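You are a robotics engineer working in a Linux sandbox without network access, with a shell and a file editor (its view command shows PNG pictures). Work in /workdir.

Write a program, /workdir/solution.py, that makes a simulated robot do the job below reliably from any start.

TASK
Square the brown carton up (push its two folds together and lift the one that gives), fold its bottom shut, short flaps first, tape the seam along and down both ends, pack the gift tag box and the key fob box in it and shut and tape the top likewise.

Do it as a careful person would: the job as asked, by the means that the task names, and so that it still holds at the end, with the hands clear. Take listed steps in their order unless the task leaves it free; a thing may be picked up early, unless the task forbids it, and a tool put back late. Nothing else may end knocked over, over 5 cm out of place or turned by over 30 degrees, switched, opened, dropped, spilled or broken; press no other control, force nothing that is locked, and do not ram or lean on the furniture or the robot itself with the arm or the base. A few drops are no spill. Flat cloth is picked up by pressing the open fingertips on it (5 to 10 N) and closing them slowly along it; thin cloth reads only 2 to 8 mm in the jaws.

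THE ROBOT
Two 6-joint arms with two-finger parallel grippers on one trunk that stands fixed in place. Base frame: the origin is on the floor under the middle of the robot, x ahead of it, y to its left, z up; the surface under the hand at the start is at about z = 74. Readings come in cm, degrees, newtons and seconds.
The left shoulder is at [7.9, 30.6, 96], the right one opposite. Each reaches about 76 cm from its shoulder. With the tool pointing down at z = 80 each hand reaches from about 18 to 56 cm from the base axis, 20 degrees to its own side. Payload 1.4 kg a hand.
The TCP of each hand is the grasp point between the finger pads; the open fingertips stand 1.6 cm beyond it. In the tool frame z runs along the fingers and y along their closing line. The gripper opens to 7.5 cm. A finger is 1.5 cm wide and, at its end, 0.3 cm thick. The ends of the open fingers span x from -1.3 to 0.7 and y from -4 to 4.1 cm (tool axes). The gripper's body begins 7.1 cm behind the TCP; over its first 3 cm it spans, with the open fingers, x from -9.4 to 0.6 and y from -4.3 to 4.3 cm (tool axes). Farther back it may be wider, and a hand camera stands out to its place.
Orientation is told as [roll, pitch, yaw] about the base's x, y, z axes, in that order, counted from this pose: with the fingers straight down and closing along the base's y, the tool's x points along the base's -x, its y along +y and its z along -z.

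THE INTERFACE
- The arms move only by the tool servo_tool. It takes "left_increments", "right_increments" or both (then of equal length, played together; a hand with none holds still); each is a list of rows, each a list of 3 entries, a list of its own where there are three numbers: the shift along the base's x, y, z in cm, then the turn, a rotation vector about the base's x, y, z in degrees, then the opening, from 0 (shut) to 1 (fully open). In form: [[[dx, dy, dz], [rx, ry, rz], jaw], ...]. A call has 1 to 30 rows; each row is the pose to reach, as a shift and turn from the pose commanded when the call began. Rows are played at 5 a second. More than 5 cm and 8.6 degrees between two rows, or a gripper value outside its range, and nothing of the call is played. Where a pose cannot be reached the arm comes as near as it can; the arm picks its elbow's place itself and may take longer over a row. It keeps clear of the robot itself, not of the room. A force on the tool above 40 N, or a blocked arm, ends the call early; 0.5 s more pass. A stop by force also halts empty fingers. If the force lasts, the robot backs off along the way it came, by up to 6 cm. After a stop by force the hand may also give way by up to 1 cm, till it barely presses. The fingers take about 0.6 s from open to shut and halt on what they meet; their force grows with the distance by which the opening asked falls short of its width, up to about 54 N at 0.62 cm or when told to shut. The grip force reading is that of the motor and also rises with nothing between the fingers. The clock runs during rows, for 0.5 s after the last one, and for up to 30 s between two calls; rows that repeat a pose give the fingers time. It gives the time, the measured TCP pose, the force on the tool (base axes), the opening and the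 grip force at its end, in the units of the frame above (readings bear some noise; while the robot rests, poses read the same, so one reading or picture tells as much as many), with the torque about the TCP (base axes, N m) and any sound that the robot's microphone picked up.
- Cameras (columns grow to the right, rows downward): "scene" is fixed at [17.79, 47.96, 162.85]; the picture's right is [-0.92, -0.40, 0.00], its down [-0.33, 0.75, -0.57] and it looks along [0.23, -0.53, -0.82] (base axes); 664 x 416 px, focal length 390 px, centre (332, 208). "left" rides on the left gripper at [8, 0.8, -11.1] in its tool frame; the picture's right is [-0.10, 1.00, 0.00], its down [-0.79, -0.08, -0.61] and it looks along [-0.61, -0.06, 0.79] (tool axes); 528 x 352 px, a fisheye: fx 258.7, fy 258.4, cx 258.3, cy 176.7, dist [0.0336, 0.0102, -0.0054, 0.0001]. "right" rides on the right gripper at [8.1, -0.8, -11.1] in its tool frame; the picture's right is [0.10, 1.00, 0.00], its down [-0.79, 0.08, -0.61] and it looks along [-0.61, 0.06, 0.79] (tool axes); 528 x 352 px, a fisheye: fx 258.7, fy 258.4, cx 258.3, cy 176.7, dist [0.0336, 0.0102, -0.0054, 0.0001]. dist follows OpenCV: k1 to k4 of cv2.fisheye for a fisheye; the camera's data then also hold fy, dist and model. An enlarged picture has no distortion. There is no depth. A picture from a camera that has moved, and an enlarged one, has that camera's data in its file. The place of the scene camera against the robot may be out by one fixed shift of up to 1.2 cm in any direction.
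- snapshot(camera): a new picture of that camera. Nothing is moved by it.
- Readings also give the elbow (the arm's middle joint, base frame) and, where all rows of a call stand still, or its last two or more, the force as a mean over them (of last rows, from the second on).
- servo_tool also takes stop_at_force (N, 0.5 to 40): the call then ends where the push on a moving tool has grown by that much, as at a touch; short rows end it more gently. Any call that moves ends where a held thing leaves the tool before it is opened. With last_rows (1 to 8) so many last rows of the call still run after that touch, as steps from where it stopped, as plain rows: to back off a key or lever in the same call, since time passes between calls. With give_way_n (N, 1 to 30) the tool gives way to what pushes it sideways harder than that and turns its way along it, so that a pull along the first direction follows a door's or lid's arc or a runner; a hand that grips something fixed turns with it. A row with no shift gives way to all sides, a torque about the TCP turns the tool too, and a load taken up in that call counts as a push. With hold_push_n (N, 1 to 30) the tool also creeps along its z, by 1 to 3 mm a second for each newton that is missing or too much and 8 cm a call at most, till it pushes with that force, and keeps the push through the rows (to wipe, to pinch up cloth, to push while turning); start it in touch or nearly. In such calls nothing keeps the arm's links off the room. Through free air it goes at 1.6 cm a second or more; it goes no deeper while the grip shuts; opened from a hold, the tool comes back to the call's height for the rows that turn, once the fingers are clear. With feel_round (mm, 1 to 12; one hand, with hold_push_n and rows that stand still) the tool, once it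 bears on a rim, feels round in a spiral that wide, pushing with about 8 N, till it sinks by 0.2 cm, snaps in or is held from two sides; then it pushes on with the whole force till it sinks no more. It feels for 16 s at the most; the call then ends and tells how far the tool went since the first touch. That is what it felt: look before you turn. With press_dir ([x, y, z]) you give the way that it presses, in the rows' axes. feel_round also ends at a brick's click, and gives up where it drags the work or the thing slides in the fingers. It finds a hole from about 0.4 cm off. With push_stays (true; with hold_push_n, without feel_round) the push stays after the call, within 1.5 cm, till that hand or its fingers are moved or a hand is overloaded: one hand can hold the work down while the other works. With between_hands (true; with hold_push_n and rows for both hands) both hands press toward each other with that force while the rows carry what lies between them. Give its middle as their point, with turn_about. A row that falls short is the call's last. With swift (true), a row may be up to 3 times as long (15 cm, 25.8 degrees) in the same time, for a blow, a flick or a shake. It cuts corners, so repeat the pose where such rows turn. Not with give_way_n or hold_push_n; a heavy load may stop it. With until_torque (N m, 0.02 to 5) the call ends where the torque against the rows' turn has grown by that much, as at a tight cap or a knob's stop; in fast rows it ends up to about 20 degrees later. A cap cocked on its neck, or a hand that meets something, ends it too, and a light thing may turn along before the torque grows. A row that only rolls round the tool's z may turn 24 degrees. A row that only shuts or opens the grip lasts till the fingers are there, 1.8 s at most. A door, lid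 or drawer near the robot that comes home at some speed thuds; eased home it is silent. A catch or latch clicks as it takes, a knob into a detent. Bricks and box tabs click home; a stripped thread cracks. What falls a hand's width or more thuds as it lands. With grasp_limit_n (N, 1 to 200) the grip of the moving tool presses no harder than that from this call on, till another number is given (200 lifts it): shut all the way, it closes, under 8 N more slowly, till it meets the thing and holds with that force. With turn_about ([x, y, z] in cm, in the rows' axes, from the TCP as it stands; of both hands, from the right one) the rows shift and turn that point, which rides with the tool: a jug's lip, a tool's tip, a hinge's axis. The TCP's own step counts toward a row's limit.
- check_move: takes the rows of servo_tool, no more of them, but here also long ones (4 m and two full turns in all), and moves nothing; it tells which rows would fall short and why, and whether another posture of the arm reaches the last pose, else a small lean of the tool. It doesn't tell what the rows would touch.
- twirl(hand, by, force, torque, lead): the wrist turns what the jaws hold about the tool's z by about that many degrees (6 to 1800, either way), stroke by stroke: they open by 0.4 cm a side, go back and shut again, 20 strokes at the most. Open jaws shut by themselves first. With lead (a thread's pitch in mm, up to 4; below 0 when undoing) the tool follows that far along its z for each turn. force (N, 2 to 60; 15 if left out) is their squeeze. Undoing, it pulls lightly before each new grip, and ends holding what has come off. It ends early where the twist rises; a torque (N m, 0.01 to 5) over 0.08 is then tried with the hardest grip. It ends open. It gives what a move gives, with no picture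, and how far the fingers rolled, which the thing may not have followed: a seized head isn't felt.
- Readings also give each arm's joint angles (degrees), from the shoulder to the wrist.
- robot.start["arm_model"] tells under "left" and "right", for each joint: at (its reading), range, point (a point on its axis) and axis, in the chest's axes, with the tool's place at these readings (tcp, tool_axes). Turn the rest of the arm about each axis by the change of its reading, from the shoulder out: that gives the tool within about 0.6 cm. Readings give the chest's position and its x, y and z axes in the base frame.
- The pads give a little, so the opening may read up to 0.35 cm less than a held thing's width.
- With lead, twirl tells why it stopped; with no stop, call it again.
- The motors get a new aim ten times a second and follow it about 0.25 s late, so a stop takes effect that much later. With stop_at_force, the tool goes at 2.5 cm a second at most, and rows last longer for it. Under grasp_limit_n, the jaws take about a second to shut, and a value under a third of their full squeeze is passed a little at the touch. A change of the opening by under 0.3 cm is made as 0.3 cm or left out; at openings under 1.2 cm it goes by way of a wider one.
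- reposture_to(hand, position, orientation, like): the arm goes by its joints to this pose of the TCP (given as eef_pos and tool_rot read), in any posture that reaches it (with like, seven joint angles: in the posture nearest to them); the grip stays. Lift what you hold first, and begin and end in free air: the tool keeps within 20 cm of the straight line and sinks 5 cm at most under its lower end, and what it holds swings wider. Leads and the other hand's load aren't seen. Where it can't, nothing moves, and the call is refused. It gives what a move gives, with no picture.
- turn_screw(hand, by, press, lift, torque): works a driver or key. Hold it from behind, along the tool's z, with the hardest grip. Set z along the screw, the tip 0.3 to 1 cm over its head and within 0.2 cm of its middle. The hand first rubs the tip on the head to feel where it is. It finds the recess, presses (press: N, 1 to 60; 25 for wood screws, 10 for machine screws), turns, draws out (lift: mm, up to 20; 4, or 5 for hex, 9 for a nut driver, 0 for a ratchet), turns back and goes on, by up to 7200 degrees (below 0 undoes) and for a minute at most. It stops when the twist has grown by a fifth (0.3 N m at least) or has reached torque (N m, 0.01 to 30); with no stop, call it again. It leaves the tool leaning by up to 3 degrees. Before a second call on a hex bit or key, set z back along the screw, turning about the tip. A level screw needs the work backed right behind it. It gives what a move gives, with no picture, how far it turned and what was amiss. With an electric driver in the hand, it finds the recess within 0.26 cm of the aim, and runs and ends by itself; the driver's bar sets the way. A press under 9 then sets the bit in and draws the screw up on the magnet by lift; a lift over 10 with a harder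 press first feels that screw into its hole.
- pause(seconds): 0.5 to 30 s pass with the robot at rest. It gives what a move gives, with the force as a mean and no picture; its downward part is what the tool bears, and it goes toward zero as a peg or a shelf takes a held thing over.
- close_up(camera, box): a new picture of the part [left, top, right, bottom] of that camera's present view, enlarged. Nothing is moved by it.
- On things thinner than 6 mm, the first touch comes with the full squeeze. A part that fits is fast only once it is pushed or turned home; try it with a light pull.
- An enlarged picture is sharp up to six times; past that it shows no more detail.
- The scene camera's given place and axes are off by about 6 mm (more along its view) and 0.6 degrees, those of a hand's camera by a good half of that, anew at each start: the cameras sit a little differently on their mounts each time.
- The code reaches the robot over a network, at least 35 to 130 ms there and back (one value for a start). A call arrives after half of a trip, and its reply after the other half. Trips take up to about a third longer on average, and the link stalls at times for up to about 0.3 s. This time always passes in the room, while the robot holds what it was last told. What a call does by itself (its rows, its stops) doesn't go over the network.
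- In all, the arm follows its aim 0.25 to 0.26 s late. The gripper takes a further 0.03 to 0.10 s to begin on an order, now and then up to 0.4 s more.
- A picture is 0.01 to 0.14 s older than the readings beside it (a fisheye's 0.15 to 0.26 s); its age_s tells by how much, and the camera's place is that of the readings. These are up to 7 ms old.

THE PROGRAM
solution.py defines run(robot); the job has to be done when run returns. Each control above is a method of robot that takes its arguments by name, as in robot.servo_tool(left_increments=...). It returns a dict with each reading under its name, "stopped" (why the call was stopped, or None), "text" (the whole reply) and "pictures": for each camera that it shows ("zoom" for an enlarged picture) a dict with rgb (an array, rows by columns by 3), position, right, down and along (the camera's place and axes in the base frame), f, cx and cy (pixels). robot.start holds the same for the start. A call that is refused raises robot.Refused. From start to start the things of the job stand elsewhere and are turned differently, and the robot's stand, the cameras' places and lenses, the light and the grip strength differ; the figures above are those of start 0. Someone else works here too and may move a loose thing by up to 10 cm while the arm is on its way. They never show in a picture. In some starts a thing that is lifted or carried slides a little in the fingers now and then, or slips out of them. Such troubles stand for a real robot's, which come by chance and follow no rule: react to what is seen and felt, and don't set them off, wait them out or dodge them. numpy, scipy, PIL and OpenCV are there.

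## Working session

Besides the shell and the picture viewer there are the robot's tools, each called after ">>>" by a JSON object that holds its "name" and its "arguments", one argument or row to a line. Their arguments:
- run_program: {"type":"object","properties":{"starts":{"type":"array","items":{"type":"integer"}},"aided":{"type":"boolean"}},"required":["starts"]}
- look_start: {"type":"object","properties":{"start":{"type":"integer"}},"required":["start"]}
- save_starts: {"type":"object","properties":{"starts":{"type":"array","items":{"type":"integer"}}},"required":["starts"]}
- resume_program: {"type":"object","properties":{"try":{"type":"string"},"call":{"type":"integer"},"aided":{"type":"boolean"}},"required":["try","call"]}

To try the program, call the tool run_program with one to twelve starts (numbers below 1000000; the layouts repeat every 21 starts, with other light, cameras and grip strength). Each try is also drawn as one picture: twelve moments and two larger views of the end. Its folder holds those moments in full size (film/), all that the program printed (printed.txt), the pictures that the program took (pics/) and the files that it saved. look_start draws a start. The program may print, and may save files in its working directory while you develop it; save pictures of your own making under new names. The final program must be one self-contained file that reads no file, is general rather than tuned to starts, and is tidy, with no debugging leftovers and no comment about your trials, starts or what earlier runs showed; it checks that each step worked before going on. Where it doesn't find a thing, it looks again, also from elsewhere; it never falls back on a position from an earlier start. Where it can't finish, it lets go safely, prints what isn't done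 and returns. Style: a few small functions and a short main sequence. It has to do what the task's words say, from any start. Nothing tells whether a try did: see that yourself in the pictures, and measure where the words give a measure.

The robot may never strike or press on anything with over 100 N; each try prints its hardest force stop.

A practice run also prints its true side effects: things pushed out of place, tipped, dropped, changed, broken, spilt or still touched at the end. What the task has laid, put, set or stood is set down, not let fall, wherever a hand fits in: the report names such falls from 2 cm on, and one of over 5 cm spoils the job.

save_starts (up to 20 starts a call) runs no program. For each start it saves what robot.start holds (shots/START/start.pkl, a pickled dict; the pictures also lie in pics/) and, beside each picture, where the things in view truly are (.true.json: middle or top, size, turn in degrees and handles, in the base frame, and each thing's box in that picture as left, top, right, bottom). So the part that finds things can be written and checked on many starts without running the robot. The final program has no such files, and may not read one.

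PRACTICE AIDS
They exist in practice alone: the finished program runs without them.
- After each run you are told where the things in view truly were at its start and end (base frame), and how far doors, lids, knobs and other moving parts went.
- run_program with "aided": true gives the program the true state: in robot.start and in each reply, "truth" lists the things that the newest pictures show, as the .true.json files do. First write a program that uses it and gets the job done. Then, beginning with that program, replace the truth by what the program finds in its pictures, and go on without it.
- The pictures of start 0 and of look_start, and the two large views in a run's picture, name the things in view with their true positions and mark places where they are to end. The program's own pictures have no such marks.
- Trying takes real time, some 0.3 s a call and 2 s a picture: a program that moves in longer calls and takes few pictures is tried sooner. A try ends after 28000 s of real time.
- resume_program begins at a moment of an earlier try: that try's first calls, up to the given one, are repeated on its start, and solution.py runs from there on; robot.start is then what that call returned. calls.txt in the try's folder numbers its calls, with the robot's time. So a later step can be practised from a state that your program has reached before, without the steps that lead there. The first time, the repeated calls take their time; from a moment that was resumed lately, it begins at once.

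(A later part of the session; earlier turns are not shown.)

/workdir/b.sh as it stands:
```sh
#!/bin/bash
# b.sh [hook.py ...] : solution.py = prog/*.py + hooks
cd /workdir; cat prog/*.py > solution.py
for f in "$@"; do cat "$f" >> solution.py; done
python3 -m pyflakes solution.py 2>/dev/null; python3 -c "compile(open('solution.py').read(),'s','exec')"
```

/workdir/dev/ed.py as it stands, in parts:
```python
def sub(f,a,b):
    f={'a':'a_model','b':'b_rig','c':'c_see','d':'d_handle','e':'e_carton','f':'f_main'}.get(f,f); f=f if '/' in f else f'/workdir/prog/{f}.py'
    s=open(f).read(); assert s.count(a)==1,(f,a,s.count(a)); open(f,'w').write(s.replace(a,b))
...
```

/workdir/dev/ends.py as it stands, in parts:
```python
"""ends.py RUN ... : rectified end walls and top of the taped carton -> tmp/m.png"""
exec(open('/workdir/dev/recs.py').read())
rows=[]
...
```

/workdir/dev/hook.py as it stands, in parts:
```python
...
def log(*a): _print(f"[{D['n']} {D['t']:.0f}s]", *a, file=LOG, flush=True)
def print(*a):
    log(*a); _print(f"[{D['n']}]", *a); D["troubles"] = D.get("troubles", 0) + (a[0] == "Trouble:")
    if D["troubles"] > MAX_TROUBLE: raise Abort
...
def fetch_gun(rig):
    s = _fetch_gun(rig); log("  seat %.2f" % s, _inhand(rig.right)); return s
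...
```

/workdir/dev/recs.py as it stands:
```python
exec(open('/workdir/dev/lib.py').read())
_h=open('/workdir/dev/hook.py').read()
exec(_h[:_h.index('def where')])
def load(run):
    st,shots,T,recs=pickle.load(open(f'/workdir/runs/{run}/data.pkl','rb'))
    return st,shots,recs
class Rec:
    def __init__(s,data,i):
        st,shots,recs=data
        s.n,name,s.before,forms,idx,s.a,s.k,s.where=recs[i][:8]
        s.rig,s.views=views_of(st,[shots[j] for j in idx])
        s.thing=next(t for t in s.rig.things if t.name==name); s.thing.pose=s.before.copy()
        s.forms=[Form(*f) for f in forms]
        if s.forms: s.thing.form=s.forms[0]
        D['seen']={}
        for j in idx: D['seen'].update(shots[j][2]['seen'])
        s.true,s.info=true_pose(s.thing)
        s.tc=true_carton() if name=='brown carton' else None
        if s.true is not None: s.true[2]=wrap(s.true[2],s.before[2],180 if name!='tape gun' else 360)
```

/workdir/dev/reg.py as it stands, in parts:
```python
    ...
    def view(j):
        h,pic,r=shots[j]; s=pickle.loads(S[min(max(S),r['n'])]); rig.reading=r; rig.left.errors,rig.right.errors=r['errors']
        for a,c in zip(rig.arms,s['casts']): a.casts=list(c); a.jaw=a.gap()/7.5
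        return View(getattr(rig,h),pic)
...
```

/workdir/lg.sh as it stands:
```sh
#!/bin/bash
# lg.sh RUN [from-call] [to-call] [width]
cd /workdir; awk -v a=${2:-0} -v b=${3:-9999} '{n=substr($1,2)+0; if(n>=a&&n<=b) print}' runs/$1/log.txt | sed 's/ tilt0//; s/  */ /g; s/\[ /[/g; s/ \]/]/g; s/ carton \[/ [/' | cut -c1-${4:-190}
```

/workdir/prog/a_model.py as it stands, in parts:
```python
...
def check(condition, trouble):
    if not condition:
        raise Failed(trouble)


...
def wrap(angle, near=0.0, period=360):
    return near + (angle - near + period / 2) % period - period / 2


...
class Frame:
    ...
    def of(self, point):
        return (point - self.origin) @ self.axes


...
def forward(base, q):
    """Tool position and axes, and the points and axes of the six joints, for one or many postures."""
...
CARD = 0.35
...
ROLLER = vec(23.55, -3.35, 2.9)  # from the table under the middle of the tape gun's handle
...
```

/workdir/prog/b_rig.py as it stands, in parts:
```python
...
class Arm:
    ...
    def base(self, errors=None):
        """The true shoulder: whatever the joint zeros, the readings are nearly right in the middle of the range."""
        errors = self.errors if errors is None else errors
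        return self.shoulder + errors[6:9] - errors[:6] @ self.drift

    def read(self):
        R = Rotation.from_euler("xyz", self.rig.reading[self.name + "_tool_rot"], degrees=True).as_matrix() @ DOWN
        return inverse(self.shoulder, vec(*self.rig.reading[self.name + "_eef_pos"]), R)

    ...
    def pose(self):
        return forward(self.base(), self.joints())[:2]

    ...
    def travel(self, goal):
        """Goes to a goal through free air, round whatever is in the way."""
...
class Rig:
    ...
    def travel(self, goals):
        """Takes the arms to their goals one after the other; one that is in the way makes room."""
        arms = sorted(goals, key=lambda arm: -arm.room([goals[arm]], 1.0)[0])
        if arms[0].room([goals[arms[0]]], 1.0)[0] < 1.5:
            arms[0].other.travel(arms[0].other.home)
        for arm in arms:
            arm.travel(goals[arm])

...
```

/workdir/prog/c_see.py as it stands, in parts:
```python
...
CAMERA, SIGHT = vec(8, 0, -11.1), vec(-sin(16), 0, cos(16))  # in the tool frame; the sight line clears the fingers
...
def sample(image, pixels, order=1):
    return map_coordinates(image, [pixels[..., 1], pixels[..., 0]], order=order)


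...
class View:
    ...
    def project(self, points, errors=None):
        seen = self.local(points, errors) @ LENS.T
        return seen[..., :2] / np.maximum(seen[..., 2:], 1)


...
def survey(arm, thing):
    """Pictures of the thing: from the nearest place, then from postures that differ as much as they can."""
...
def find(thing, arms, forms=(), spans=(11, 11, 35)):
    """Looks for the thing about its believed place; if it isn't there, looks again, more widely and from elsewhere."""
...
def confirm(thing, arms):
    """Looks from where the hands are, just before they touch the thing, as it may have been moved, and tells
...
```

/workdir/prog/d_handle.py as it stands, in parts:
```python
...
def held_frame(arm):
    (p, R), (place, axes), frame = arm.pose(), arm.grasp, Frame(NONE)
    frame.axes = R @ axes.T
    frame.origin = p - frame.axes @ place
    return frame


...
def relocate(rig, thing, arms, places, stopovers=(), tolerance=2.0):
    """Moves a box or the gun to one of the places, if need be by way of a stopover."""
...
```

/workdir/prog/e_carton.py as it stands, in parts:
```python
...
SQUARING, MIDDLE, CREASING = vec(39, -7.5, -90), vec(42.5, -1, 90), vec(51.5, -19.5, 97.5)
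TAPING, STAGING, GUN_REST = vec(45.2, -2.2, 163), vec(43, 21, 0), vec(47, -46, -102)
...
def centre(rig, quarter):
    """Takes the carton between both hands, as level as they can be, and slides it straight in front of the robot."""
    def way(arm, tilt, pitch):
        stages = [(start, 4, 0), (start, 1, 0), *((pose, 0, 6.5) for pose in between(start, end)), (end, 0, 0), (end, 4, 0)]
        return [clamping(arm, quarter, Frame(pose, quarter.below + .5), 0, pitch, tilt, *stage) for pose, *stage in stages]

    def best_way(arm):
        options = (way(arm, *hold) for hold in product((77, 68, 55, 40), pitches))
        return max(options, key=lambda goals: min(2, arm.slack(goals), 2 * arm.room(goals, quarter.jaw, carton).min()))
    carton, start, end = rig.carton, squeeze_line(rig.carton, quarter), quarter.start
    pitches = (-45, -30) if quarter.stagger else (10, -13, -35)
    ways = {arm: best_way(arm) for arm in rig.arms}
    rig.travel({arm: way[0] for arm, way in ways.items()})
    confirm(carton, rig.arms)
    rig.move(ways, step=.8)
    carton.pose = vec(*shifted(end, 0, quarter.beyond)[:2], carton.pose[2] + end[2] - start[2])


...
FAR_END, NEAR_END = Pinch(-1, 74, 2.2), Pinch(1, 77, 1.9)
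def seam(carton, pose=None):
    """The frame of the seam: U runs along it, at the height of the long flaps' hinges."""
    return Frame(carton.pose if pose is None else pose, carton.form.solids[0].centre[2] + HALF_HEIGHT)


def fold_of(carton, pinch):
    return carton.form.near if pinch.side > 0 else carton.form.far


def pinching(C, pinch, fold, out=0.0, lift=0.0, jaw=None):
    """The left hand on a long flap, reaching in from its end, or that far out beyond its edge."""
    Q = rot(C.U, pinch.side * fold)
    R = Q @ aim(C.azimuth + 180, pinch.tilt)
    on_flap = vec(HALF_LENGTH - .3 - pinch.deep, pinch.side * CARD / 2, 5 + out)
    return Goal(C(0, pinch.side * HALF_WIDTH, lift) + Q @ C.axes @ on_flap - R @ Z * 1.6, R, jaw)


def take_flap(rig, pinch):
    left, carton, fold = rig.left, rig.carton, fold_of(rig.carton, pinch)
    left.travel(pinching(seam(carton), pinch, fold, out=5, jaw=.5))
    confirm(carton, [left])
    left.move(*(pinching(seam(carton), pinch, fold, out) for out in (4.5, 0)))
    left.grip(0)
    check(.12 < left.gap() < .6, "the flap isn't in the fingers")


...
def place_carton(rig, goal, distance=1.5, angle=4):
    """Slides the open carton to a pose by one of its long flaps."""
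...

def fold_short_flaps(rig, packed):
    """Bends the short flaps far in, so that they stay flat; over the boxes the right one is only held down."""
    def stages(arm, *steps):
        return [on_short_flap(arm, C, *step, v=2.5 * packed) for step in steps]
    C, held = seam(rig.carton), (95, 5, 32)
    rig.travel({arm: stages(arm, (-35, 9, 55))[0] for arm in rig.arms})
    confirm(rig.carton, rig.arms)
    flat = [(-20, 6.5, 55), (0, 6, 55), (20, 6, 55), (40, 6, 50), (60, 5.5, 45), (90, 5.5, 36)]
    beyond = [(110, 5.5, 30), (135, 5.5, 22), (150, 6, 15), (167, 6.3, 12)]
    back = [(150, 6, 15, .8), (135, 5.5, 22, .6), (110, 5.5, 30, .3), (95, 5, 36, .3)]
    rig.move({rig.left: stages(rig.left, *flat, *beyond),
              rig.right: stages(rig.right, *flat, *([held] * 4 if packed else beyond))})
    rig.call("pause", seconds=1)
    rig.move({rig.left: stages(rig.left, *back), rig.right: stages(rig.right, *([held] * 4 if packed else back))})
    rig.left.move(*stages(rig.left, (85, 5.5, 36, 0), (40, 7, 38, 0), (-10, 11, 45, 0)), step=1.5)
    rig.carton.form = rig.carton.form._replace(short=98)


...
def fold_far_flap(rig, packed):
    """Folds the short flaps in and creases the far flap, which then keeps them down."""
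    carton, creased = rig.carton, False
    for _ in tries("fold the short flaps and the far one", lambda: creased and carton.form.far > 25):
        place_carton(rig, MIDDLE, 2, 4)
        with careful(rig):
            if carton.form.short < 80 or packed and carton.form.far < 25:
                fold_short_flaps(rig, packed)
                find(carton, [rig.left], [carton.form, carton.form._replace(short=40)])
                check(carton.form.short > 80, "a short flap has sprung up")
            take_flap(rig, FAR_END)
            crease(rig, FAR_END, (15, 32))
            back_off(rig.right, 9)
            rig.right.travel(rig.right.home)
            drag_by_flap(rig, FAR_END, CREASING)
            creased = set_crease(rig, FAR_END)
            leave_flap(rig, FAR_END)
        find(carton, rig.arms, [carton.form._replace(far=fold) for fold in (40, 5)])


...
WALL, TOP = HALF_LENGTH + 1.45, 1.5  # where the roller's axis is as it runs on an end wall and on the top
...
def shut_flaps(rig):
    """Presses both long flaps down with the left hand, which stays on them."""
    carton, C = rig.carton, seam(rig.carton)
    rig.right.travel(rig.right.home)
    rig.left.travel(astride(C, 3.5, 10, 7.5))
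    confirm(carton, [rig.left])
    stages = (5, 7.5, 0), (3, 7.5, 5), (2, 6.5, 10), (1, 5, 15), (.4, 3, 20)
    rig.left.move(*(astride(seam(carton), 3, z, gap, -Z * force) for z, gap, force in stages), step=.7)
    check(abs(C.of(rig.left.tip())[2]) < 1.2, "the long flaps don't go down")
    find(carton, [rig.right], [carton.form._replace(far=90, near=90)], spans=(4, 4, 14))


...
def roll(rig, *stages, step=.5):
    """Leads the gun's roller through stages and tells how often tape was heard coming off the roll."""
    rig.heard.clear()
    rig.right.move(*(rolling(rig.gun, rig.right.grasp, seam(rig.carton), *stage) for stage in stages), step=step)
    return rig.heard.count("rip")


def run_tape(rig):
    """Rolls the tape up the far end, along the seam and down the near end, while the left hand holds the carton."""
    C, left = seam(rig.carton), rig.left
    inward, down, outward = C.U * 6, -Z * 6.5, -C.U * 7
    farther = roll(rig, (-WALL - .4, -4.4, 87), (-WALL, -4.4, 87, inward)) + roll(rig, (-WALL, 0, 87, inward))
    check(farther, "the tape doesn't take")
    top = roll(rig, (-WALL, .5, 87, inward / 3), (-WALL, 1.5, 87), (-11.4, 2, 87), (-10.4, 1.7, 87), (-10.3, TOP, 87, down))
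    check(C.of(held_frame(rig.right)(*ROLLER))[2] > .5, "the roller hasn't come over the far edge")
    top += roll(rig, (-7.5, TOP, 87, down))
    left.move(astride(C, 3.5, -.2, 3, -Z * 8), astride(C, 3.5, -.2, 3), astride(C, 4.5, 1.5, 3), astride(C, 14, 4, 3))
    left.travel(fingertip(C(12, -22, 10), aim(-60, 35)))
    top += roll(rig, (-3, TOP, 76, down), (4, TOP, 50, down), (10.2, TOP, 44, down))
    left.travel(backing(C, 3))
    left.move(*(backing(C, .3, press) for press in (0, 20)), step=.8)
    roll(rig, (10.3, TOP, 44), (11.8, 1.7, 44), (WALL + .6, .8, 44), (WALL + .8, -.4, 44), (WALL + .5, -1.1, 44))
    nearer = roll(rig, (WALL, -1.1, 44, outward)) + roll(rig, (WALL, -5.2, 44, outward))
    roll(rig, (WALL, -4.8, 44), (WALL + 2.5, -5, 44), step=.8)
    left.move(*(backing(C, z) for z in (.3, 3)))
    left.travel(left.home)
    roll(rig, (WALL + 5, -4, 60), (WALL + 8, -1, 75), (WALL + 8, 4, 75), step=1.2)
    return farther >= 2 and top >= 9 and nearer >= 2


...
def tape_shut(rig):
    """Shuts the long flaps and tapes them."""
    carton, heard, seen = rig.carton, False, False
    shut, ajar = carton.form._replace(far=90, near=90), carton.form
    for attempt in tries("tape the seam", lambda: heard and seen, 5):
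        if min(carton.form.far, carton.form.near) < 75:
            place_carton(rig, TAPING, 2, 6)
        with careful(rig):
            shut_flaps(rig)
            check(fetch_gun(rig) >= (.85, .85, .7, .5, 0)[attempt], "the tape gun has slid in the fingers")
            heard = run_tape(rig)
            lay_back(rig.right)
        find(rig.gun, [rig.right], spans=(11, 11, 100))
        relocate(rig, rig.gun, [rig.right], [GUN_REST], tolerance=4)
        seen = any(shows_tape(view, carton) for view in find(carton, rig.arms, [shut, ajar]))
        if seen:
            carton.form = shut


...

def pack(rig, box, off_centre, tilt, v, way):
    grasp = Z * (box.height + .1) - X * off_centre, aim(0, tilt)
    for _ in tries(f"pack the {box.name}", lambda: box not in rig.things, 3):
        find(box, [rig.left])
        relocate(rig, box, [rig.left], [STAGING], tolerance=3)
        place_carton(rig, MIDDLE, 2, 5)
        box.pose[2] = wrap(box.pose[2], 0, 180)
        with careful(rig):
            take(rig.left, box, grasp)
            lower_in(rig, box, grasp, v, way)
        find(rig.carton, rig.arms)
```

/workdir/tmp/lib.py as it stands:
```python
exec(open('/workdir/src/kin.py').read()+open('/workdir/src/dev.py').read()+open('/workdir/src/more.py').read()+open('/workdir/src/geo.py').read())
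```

View /workdir/tmp/m.png

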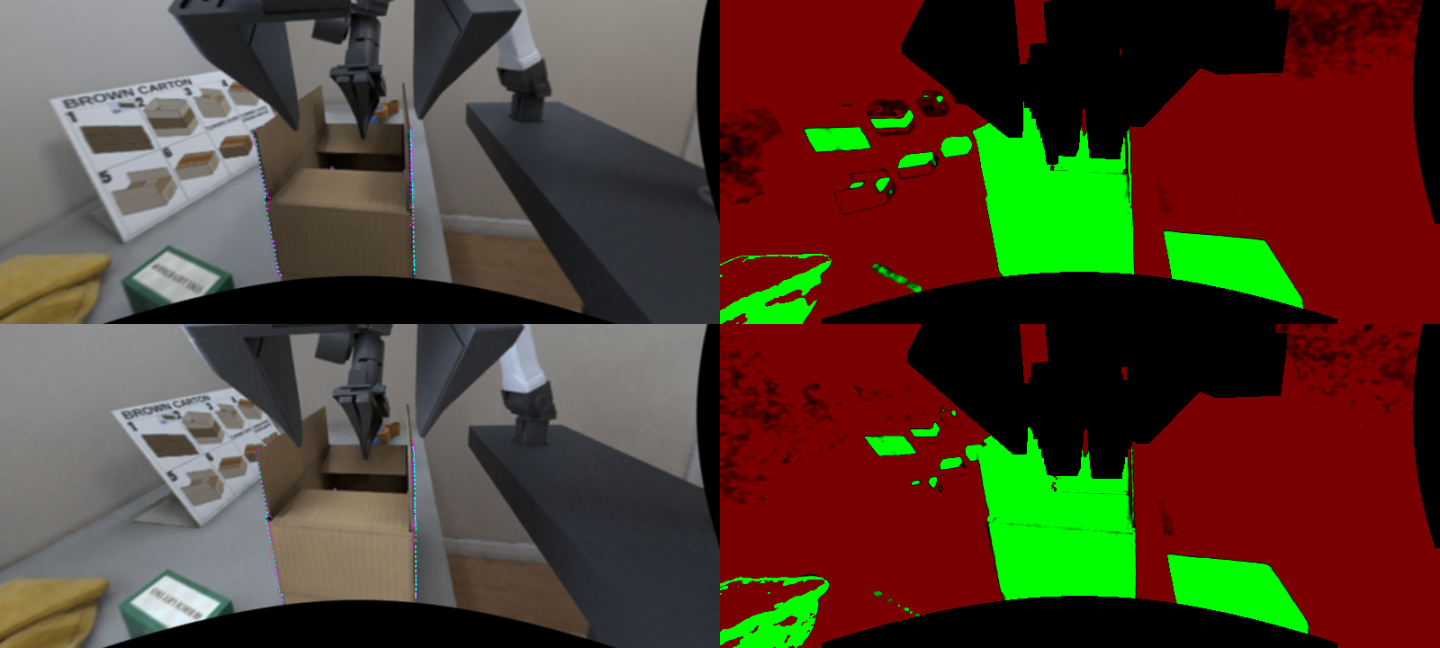

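```bash
cd /workdir; for r in runs/125_* runs/118_* runs/111_*; do ./lg.sh $(basename $r) 0 9999 200 | awk -v r=$(basename $r) '/confirm<fold_short_flaps/{print r, "  before:", prev} /fold_short_flaps l miss/{s=1} /find<fold_far_flap/&&s==1{print r, "   after:", $0; s=0} /find<.*(carton|st[0-9])|^\[.*find<(place_carton|turn_to|pack|fold_far)/{prev=$0}' ; done | sed 's/\[[0-9]* [0-9]*s\] find<[a-z_]* //; s/z[0-9.]* //' | cut -c1-130
```

```text
125_start33   before: #21 243/0.80 d1.0 st87,-1,-2,-2 [41.5 -1. 91.2] err [0.1 0. -1.] th88 
125_start33    after: #23 148/0.95 d1.1 st87,-5,1,41 [40.9 -0.1 89.1] err [-0.7 0.7 -3.] th88 RB107 LB95
125_start33   before: #24 188/0.74 d1.1 st87,-2,-3,37 [41.6 -0.9 91.1] err [0. -0.1 -1.] th88 RB96 LB95
125_start33    after: #26 118/0.94 d0.3 st88,-3,1,98 [41.6 -0.6 92.] err [-0.1 0.2 -0.1] th88 RB108 LB100
125_start35   before: #19 363/0.62 d0.4 st89,-1,1,-2 [42.2 -1.2 90.2] err [0.1 -0.1 0.8] th90 
125_start35    after: #21 95/0.68 d0.5 st90,-2,1,98 [42.2 -0.7 89.9] err [-0.1 0.5 0.4] th90 RB103 LB96
125_start35   before: #53 281/0.90 d0.0 st92,-1,2,-2 [42.7 -1.1 89.5] err [0.1 -0. -1.3] th87 FB90 BB90 LB90
125_start35    after: #55 149/0.91 d0.4 st92,-2,2,98 [42.6 -0.7 89.5] err [-0.1 0.2 -0.8] th87 FB90 RT96 BB90 LB90 LT91
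125_start35   before: #57 150/0.59 d0.3 st91,-0,4,98 [42.9 -0.7 90.1] err [0.3 0.2 -0.3] th87 FB90 RB92 RT96 BB90 LB90 LT54
125_start35    after: #59 151/0.94 d0.4 st92,-1,4,98 [42.6 -0.4 89.3] err [-0. 0.4 -0.6] th87 FB90 RT100 BB90 LB90 LT96
125_start36   before: #18 246/0.79 d0.8 st88,-1,-1,-4 [41.8 -1.4 90.3] err [0.2 -0.1 -0.3] th89 
125_start36    after: #20 109/0.92 d0.9 st89,-4,0,40 [41.2 -0.8 87.8] err [-0.6 0.7 -3.] th89 RB107 LB96
125_start36   before: #21 210/0.70 d0.7 st89,-2,-1,38 [41.7 -1.3 90.1] err [-0.1 0.2 -0.7] th89 RB96 LB96
125_start36    after: #23 162/0.92 d0.3 st89,-4,0,98 [41.6 -1. 89.7] err [-0.4 0.5 -1.] th89 RB108 LB100
125_start36   before: #50 281/0.87 d0.1 st91,-0,3,-2 [42.4 -1.6 90.2] err [0.1 0. -0.3] th87 FB90 RB97 BB90 LB90
125_start36    after: #52 162/0.94 d0.4 st92,-1,3,98 [42.3 -1.2 88.9] err [0. 0.2 -0.9] th87 FB90 RT96 BB90 LB90 LT98
125_start38   before: #19 217/0.71 d0.8 st89,-3,-1,-8 [41.7 -1. 88.4] err [0. -0.2 -0.7] th91 
125_start38    after: #21 171/0.91 d0.5 st90,-4,-1,98 [41.4 -0.6 89.2] err [-0.3 0.2 -0.7] th90 RB108 LB95
125_start39   before: #15 226/0.73 d0.8 st87,-3,0,-5 [41.8 -1.5 91.3] err [0.1 -0.4 0.3] th89 
125_start39    after: #17 108/0.78 d0.5 st89,-2,0,98 [42. -1. 91.8] err [0.1 0.3 0.4] th89 RB104 LB96
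125_start39   before: #48 291/0.87 d0.0 st92,1,2,-2 [42.8 -1.4 89.4] err [0.2 -0.2 -1.2] th87 FB90 RB92 BB90 LB90
125_start39    after: #50 96/0.81 d0.8 st91,-1,-2,98 [42.8 -0.7 89.5] err [0.2 0.4 -0.5] th87 FB90 RB92 RT96 BB90 LB90 LT95
125_start39   before: #52 191/0.70 d0.3 st90,-3,-0,98 [42.6 -0.9 89.1] err [0.1 0.1 -0.8] th87 FB90 RB92 RT96 BB90 LB90 LT56
125_start39    after: #54 95/0.81 d0.6 st90,-0,-0,98 [42.9 -0.4 88.9] err [0.3 0.5 -0.6] th87 FB90 RB92 RT100 BB90 LB90 LT98
125_start40   before: #18 240/0.76 d0.7 st89,-2,-2,-4 [41.8 -0.9 88.] err [0.2 0. -0.5] th92 
125_start40    after: #20 138/0.89 d0.4 st90,-4,1,98 [41.6 -0.6 88.2] err [-0.2 0.2 -0.7] th91 RB106 LB95
125_start40   before: #47 310/0.91 d0.1 st92,-0,2,-1 [42.7 -1.4 89.9] err [0.2 -0.2 -0.8] th87 FB90 BB90 LB90
125_start40    after: #49 177/0.90 d0.4 st93,-2,3,98 [42.5 -1.1 89.8] err [-0. -0. -0.5] th87 FB90 RT96 BB90 LB90 LT96
118_start26   before: #26 259/0.83 d0.7 st89,-2,-1,-4 [41.9 -1.3 89.2] err [-0. -0.2 -1.3] th90 
118_start26    after: #28 162/0.92 d0.5 st90,-4,0,98 [41.5 -0.9 88.2] err [-0.5 0.3 -2.2] th90 RB106 LB95
118_start26   before: #55 296/0.89 d0.0 st92,-1,2,-1 [42.7 -1.3 89.7] err [0. -0.1 -1.3] th87 FB90 RB92 BB90 LB90
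118_start26    after: #57 156/0.96 d0.4 st92,-2,2,98 [42.7 -0.9 89.3] err [-0. 0.1 -1.1] th87 FB90 RB92 RT95 BB90 LB90 LT98
118_start28   before: #16 238/0.80 d0.9 st88,-3,-0,-8 [41.7 -1.5 88.1] err [0.1 -0.6 -0.5] th92 
118_start28    after: #18 102/0.82 d0.5 st89,-4,-0,98 [41.7 -1. 88.8] err [-0.1 0.4 -0.4] th91 RB105 LB96
118_start30   before: #17 263/0.82 d0.7 st88,-2,-2,-3 [41.8 -1.1 90.2] err [0.2 -0.1 -0.1] th90 
118_start30    after: #19 139/0.80 d0.7 st89,-3,0,98 [41.3 -0.5 89.] err [-0.4 0.4 -0.9] th90 RB107 LB96
118_start30   before: #46 313/0.90 d0.1 st92,-2,1,-1 [42.5 -1.4 89.6] err [0.1 -0.2 -0.8] th87 FB90 RB92 BB90 LB90
118_start30    after: #48 180/0.95 d0.4 st93,-2,1,98 [42.4 -1. 89.9] err [0.1 0.1 -0.5] th87 FB90 RB92 RT95 BB90 LB90 LT96
118_start32   before: #18 198/0.64 d0.6 st87,-2,-0,-3 [42.4 -1.5 90.4] err [0. -0.3 0.4] th90 
118_start32   before: #20 200/0.61 d0.0 st88,-2,-0,-3 [42.4 -1.6 90.4] err [0. -0.4 0.4] th90 
118_start32    after: [232 421s] NOT FOUND find<fold_far_flap #22 31/0.32 d0.0 st87,-1,-0,46 [42.4 -1.6 90.4] err [-0.1 -0. 0.] th
118_start32   before: #57 297/0.89 d0.0 st92,1,2,-2 [42.5 -1.4 89.8] err [0.1 -0.1 -0.9] th87 FB90 BB90 LB90
118_start32    after: [497 952s] NOT FOUND find<fold_far_flap #59 30/0.26 d0.0 st92,-1,2,98 [42.5 -1.4 89.8] err [0.1 -0.2 -0.3] t
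118_start32   before: #63 386/0.64 d0.4 st92,1,5,98 [42.8 -1.3 89.6] err [0.3 -0.2 -0.5] th87 FB90 RT96 BB90 LB90 LT57
118_start32    after: [530 1021s] NOT FOUND find<fold_far_flap #65 28/0.24 d0.0 st92,0,5,98 [42.8 -1.3 89.6] err [0.3 -0.3 -0.1] t
111_start21   before: #20 205/0.71 d0.8 st88,-3,1,-8 [42. -1.6 88.2] err [0. -0.5 0.] th92 
111_start21   before: #51 285/0.91 d0.1 st92,1,3,-2 [42.7 -2. 90.1] err [0.1 -0.1 -0.9] th87 FB90 BB90 LB90
111_start22   before: #18 272/0.86 d0.9 st88,-3,-0,-7 [41.6 -1.2 91.1] err [0.2 -0.1 -1.] th87 
111_start22   before: #64 303/0.89 d0.0 st91,1,3,-1 [42.5 -2.4 90.6] err [0.2 -0.1 -0.8] th88 FB90 BB90 LB90
111_start23   before: #24 186/0.62 d0.3 st88,-1,-3,-2 [42.2 -1. 88.9] err [0.6 0.2 -0.2] th91 
111_start23   before: #56 306/0.94 d0.1 st92,-0,2,-1 [42.5 -1.9 89.7] err [0.5 -0.1 -2.] th87 FB90 RB92 BB90 LB90
111_start25   before: #18 222/0.72 d0.8 st89,-3,-1,-6 [41.8 -1.3 88.5] err [0.1 0.1 -0.7] th91 
111_start25   before: #52 278/0.84 d0.1 st92,-0,2,-2 [42.5 -1.9 90.3] err [0. 0.1 -0.9] th87 FB90 BB90 LB90
```

```bash
cd /workdir; cat > tmp/g1.py <<'P'
exec(open('/workdir/dev/recs.py').read())
def cue(view,carton):
    C=seam(carton)
    px=view.project(np.array([np.linspace(C(u,-4,-CARD),C(u,4,-CARD),9) for u in (0,1.2,7)]))
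    g=np.array([np.median(sample(view.rgb[...,k],px),axis=1) for k in range(3)]).T
    cam=np.linalg.lstsq(np.eye(3),np.zeros(3),rcond=None)[0]
    p,R=forward(view.arm.base(),view.q)[:2]; c=C.of(p+R@CAMERA)
    return g,c
for run in sys.argv[1:]:
    data=load(run)
    for i,rec in enumerate(data[2]):
        if rec[1]=='brown carton' and rec[7].startswith('find<fold_far') and (len(rec[4])==1 or 'LT5' in Rec(data,i).info):
            r=Rec(data,i); g,c=cue(r.views[0],r.thing)
            print(run,r.n,g.round(),np.abs(np.log(g[:2]/g[2])).max(1).round(2),c.round(),r.info[-22:].replace('\n','')) if 0 else print(run,r.n,g.round().astype(int).tolist(),np.abs(np.log(g[:2]/g[2])).max(1).round(2),c.round(),r.info[-16:])
P
python3 tmp/g1.py 125_start33 125_start35 125_start36 125_start38 125_start39 125_start40 118_start26 118_start30 118_start32
```

```text
125_start33 242 [[53, 43, 33], [12, 8, 3], [123, 104, 83]] [0.9 3.3] [30.  7. 16.]  th88 RB107 LB95
125_start33 263 [[55, 46, 35], [12, 8, 4], [123, 104, 82]] [0.8 3.1] [30.  7. 16.] th88 RB108 LB100
125_start35 233 [[15, 10, 6], [10, 6, 3], [152, 136, 111]] [2.9 3.8] [30.  9. 16.]  th90 RB103 LB96
125_start35 484 [[9, 16, 9], [7, 14, 7], [119, 101, 79]] [2.5 2.8] [35. 11. 21.] 6 BB90 LB90 LT91
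125_start35 495 [[19, 33, 24], [14, 25, 19], [161, 139, 110]] [2.2 2.4] [29.  1. 16.] 6 BB90 LB90 LT54
125_start35 508 [[9, 16, 8], [6, 11, 5], [114, 97, 78]] [2.5 3. ] [35. 10. 21.] 0 BB90 LB90 LT96
125_start36 224 [[43, 34, 23], [20, 14, 7], [141, 123, 99]] [1.4 2.6] [30.  9. 16.]  th89 RB107 LB96
125_start36 245 [[64, 52, 39], [21, 14, 7], [147, 124, 98]] [0.9 2.6] [30.  9. 16.] th89 RB108 LB100
125_start36 470 [[11, 20, 11], [10, 20, 12], [156, 134, 103]] [2.7 2.7] [36. 10. 21.] 6 BB90 LB90 LT98
125_start38 226 [[90, 77, 62], [25, 18, 8], [150, 130, 101]] [0.5 2.6] [30. 10. 17.]  th90 RB108 LB95
125_start39 213 [[32, 24, 12], [28, 21, 12], [166, 146, 117]] [2.2 2.3] [30.  6. 17.]  th89 RB104 LB96
125_start39 461 [[22, 40, 32], [20, 37, 29], [187, 165, 132]] [2.1 2.2] [28. -1. 16.] 6 BB90 LB90 LT95
125_start39 472 [[23, 40, 32], [19, 37, 30], [176, 156, 125]] [2.  2.2] [28. -1. 16.] 6 BB90 LB90 LT56
125_start39 485 [[18, 31, 25], [16, 29, 23], [154, 136, 106]] [2.2 2.3] [28. -1. 16.] 0 BB90 LB90 LT98
125_start40 225 [[65, 53, 38], [33, 24, 13], [155, 133, 102]] [1.  2.1] [30.  9. 16.]  th91 RB106 LB95
125_start40 450 [[11, 17, 9], [8, 13, 6], [160, 138, 107]] [2.7 3. ] [35. 10. 22.] 6 BB90 LB90 LT96
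118_start26 310 [[24, 18, 12], [5, 3, 1], [120, 103, 81]] [1.9 4.5] [30.  8. 16.]  th90 RB106 LB95
118_start26 530 [[5, 9, 3], [5, 8, 3], [130, 113, 88]] [3.2 3.3] [36.  9. 22.] 5 BB90 LB90 LT98
118_start30 215 [[59, 49, 38], [20, 15, 8], [140, 120, 94]] [0.9 2.5] [30.  8. 16.]  th90 RB107 LB96
118_start30 435 [[9, 18, 11], [7, 16, 9], [145, 125, 98]] [2.8 3. ] [35. 10. 21.] 5 BB90 LB90 LT96
118_start32 232 [[65, 56, 45], [6, 3, 1], [165, 150, 126]] [1. 5.] [30.  7. 16.]  th90 RB107 LB96
118_start32 497 [[13, 21, 11], [13, 19, 9], [184, 165, 135]] [2.7 2.7] [36.  8. 22.] 6 BB90 LB90 LT96
118_start32 511 [[19, 33, 25], [15, 27, 20], [172, 151, 124]] [2.2 2.5] [29. -1. 16.] 6 BB90 LB90 LT57
118_start32 517 [[19, 33, 25], [15, 27, 20], [172, 151, 124]] [2.2 2.5] [29. -1. 16.] 6 BB90 LB90 LT57
118_start32 530 [[16, 21, 8], [15, 24, 13], [186, 166, 131]] [2.8 2.5] [36.  9. 22.]  BB90 LB90 LT100
```

```bash
cd /workdir; cat dev/ed.py; cat > tmp/e1.py <<'P'
exec(open('/workdir/dev/ed.py').read())
sub('e','''def take_flap(rig, pinch):
    left, carton, fold = rig.left, rig.carton, fold_of(rig.carton, pinch)
    left.travel(pinching(seam(carton), pinch, fold, out=5, jaw=.5))
    confirm(carton, [left])
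''','''def take_flap(rig, pinch, loose=True):
    """Pinches a long flap; the carton is loose unless the right hand rests in it."""
    left, carton, fold = rig.left, rig.carton, fold_of(rig.carton, pinch)
    left.travel(pinching(seam(carton), pinch, fold, out=5, jaw=.5))
    if loose:
        confirm(carton, rig.arms)
''')
sub('e','''def fold_short_flaps(rig, packed):''','''def shows_gap(view, carton):
    """Whether the dark gap between the short flaps is in sight; a flap that stands up would hide it."""
    C = seam(carton)
    lines = np.array([np.linspace(C(u, -4, -CARD), C(u, 4, -CARD), 9) for u in (1.2, 7)])
    gap, flap = np.median(sample(view.rgb.min(2), view.project(lines)), axis=1)
    return gap < .6 * flap


def fold_short_flaps(rig, packed):''')
sub('e','''    rig.carton.form = rig.carton.form._replace(short=98)
''','''    check(any(shows_gap(view, carton) for view in islice(survey(rig.left, carton), 2)), "a short flap has sprung up")
    carton.form = carton.form._replace(short=98)
''')
sub('e','''    C, held = seam(rig.carton), (95, 5, 32)
    rig.travel({arm: stages(arm, (-35, 9, 55))[0] for arm in rig.arms})
    confirm(rig.carton, rig.arms)
''','''    carton, C, held = rig.carton, seam(rig.carton), (95, 5, 32)
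    carton.form = carton.form._replace(short=0)
    rig.travel({arm: stages(arm, (-35, 9, 55))[0] for arm in rig.arms})
    confirm(carton, rig.arms)
''') if 0 else sub('e','''    C, held = seam(rig.carton), (95, 5, 32)
    rig.travel({arm: stages(arm, (-35, 9, 55))[0] for arm in rig.arms})
    confirm(rig.carton, rig.arms)
''','''    carton, C, held = rig.carton, seam(rig.carton), (95, 5, 32)
    rig.travel({arm: stages(arm, (-35, 9, 55))[0] for arm in rig.arms})
    confirm(carton, rig.arms)
''')
sub('e','''            if carton.form.short < 80 or packed and carton.form.far < 25:
                fold_short_flaps(rig, packed)
                find(carton, [rig.left], [carton.form, carton.form._replace(short=40)])
                check(carton.form.short > 80, "a short flap has sprung up")
            take_flap(rig, FAR_END)
''','''            caught = carton.form.far > 25
            if not caught:
                fold_short_flaps(rig, packed)
            take_flap(rig, FAR_END, loose=caught)
''')
sub('e','''    confirm(carton, [rig.left])
    stages''','''    confirm(carton, rig.arms)
    stages''')
sub('e','''def run_tape(rig):''','''def roller_height(rig):
    return seam(rig.carton).of(held_frame(rig.right)(*ROLLER))[2]


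def run_tape(rig):''')
sub('e','check(C.of(held_frame(rig.right)(*ROLLER))[2] > .5,','check(roller_height(rig) > .5,')
sub('e','''(WALL + .5, -1.1, 44))
    nearer = roll(rig, (WALL, -1.1, 44, outward)) + roll(rig, (WALL, -5.2, 44, outward))
''','''(WALL + .5, -1.9, 44))
    nearer = roll(rig, (WALL, -1.9, 44, outward)) + roll(rig, (WALL, -4.6, 44, outward))
    lag = np.clip(roller_height(rig) + 4.6, 0, 1.6)
    nearer += roll(rig, (WALL, -4.6 - lag, 44, outward))
''')
sub('e','lambda: heard and seen, 5)','lambda: heard and seen, 7)')
sub('e','fetch_gun(rig) >= (.85, .85, .7, .5, 0)[attempt]','fetch_gun(rig) > .85 - .05 * attempt')
sub('e','''def pack(rig, box''','''def stage(rig, box):
    """Sets the box beside the carton's end. If no hand fits round the box, the carton is drawn away first."""
    find(box, [rig.left])
    try:
        relocate(rig, box, [rig.left], [STAGING], tolerance=3)
    except Failed:
        place_carton(rig, CREASING, 4, 15)
        find(box, [rig.left])
        relocate(rig, box, [rig.left], [STAGING], tolerance=3)
    place_carton(rig, MIDDLE, 2, 5)
    box.pose[2] = wrap(box.pose[2], 0, 180)


def pack(rig, box''')
sub('e','''lambda: box not in rig.things, 3):
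        find(box, [rig.left])
        relocate(rig, box, [rig.left], [STAGING], tolerance=3)
        place_carton(rig, MIDDLE, 2, 5)
        box.pose[2] = wrap(box.pose[2], 0, 180)
''','''lambda: box not in rig.things):
        stage(rig, box)
''')
P
python3 tmp/e1.py; ./b.sh dev/hook.py; ./lg.sh 125_start33 425 470 170; sed -n 440,452p runs/125_start33/calls.txt
```

```text
def sub(f,a,b):
    f={'a':'a_model','b':'b_rig','c':'c_see','d':'d_handle','e':'e_carton','f':'f_main'}.get(f,f); f=f if '/' in f else f'/workdir/prog/{f}.py'
    s=open(f).read(); assert s.count(a)==1,(f,a,s.count(a)); open(f,'w').write(s.replace(a,b))
def span(f,a,b,new):
    """replace from a up to (not including) b"""
    f={'a':'a_model','b':'b_rig','c':'c_see','d':'d_handle','e':'e_carton','f':'f_main'}.get(f,f); f=f if '/' in f else f'/workdir/prog/{f}.py'
    s=open(f).read(); assert s.count(a)==1,(f,a,s.count(a)); i=s.index(a); j=s.index(b,i+1) if b else len(s); open(f,'w').write(s[:i]+new+s[j:])
[429 810s] find<place_carton #46 254/0.84 d0.6 st93,-3,-2,-2 [42.5 -1.6 90.1] err [0. -0.1 -0.7] z79.2 th87 FB90 BB90 LB96
[432 815s] confirm<take #47 84/1.00 d0.1 tag [43.3 20.6 -0.4] err [-0.1 -0.3 -0.4] z77.7
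[433 818s] MOVED gift tag box [43.4 20.9 180.] [41.9 14.8 181.] take<pack
[434 822s] Trouble: the gift tag box isn't in the fingers
[442 831s] find<pack #48 289/0.87 d0.3 st92,-3,1,-1 [42.3 -1.7 90.7] err [-0.2 -0.3 -0.1] z79.2 th87 FB90 RB96 BB90 LB96
[445 835s] find<pack #49 65/0.98 d6.3 tag [41.8 14.5 0.4] err [-0.1 -0.2 -0.6] z77.7
[448 839s] find<pack #50 111/0.97 d0.0 tag [41.8 14.5 0.9] err [-0.1 -0.2 -0.1] z77.7
[450 844s] Trouble: no hand can move the gift tag box
[457 856s] confirm<take #51 81/1.00 d0.3 gun [47.1 -46.3 -102.7] err [0.1 -0.5 0.3] 
[465 875s] relocate<tidy_up #52 76/0.97 d0.2 gun [42.2 -59.5 8.2] err [-0.2 -0.4 0.2] 
[467 880s] Not done: packing the boxes, folding the top shut, taping the top
440 830.3 s servo_tool
441 831.4 s pause
442 831.6 s snapshot
443 834.0 s servo_tool
444 835.2 s pause
445 835.3 s snapshot
446 838.3 s servo_tool
447 839.4 s pause
448 839.6 s snapshot
449 841.2 s servo_tool
450 844.1 s servo_tool
451 846.0 s servo_tool
452 847.7 s servo_tool
```

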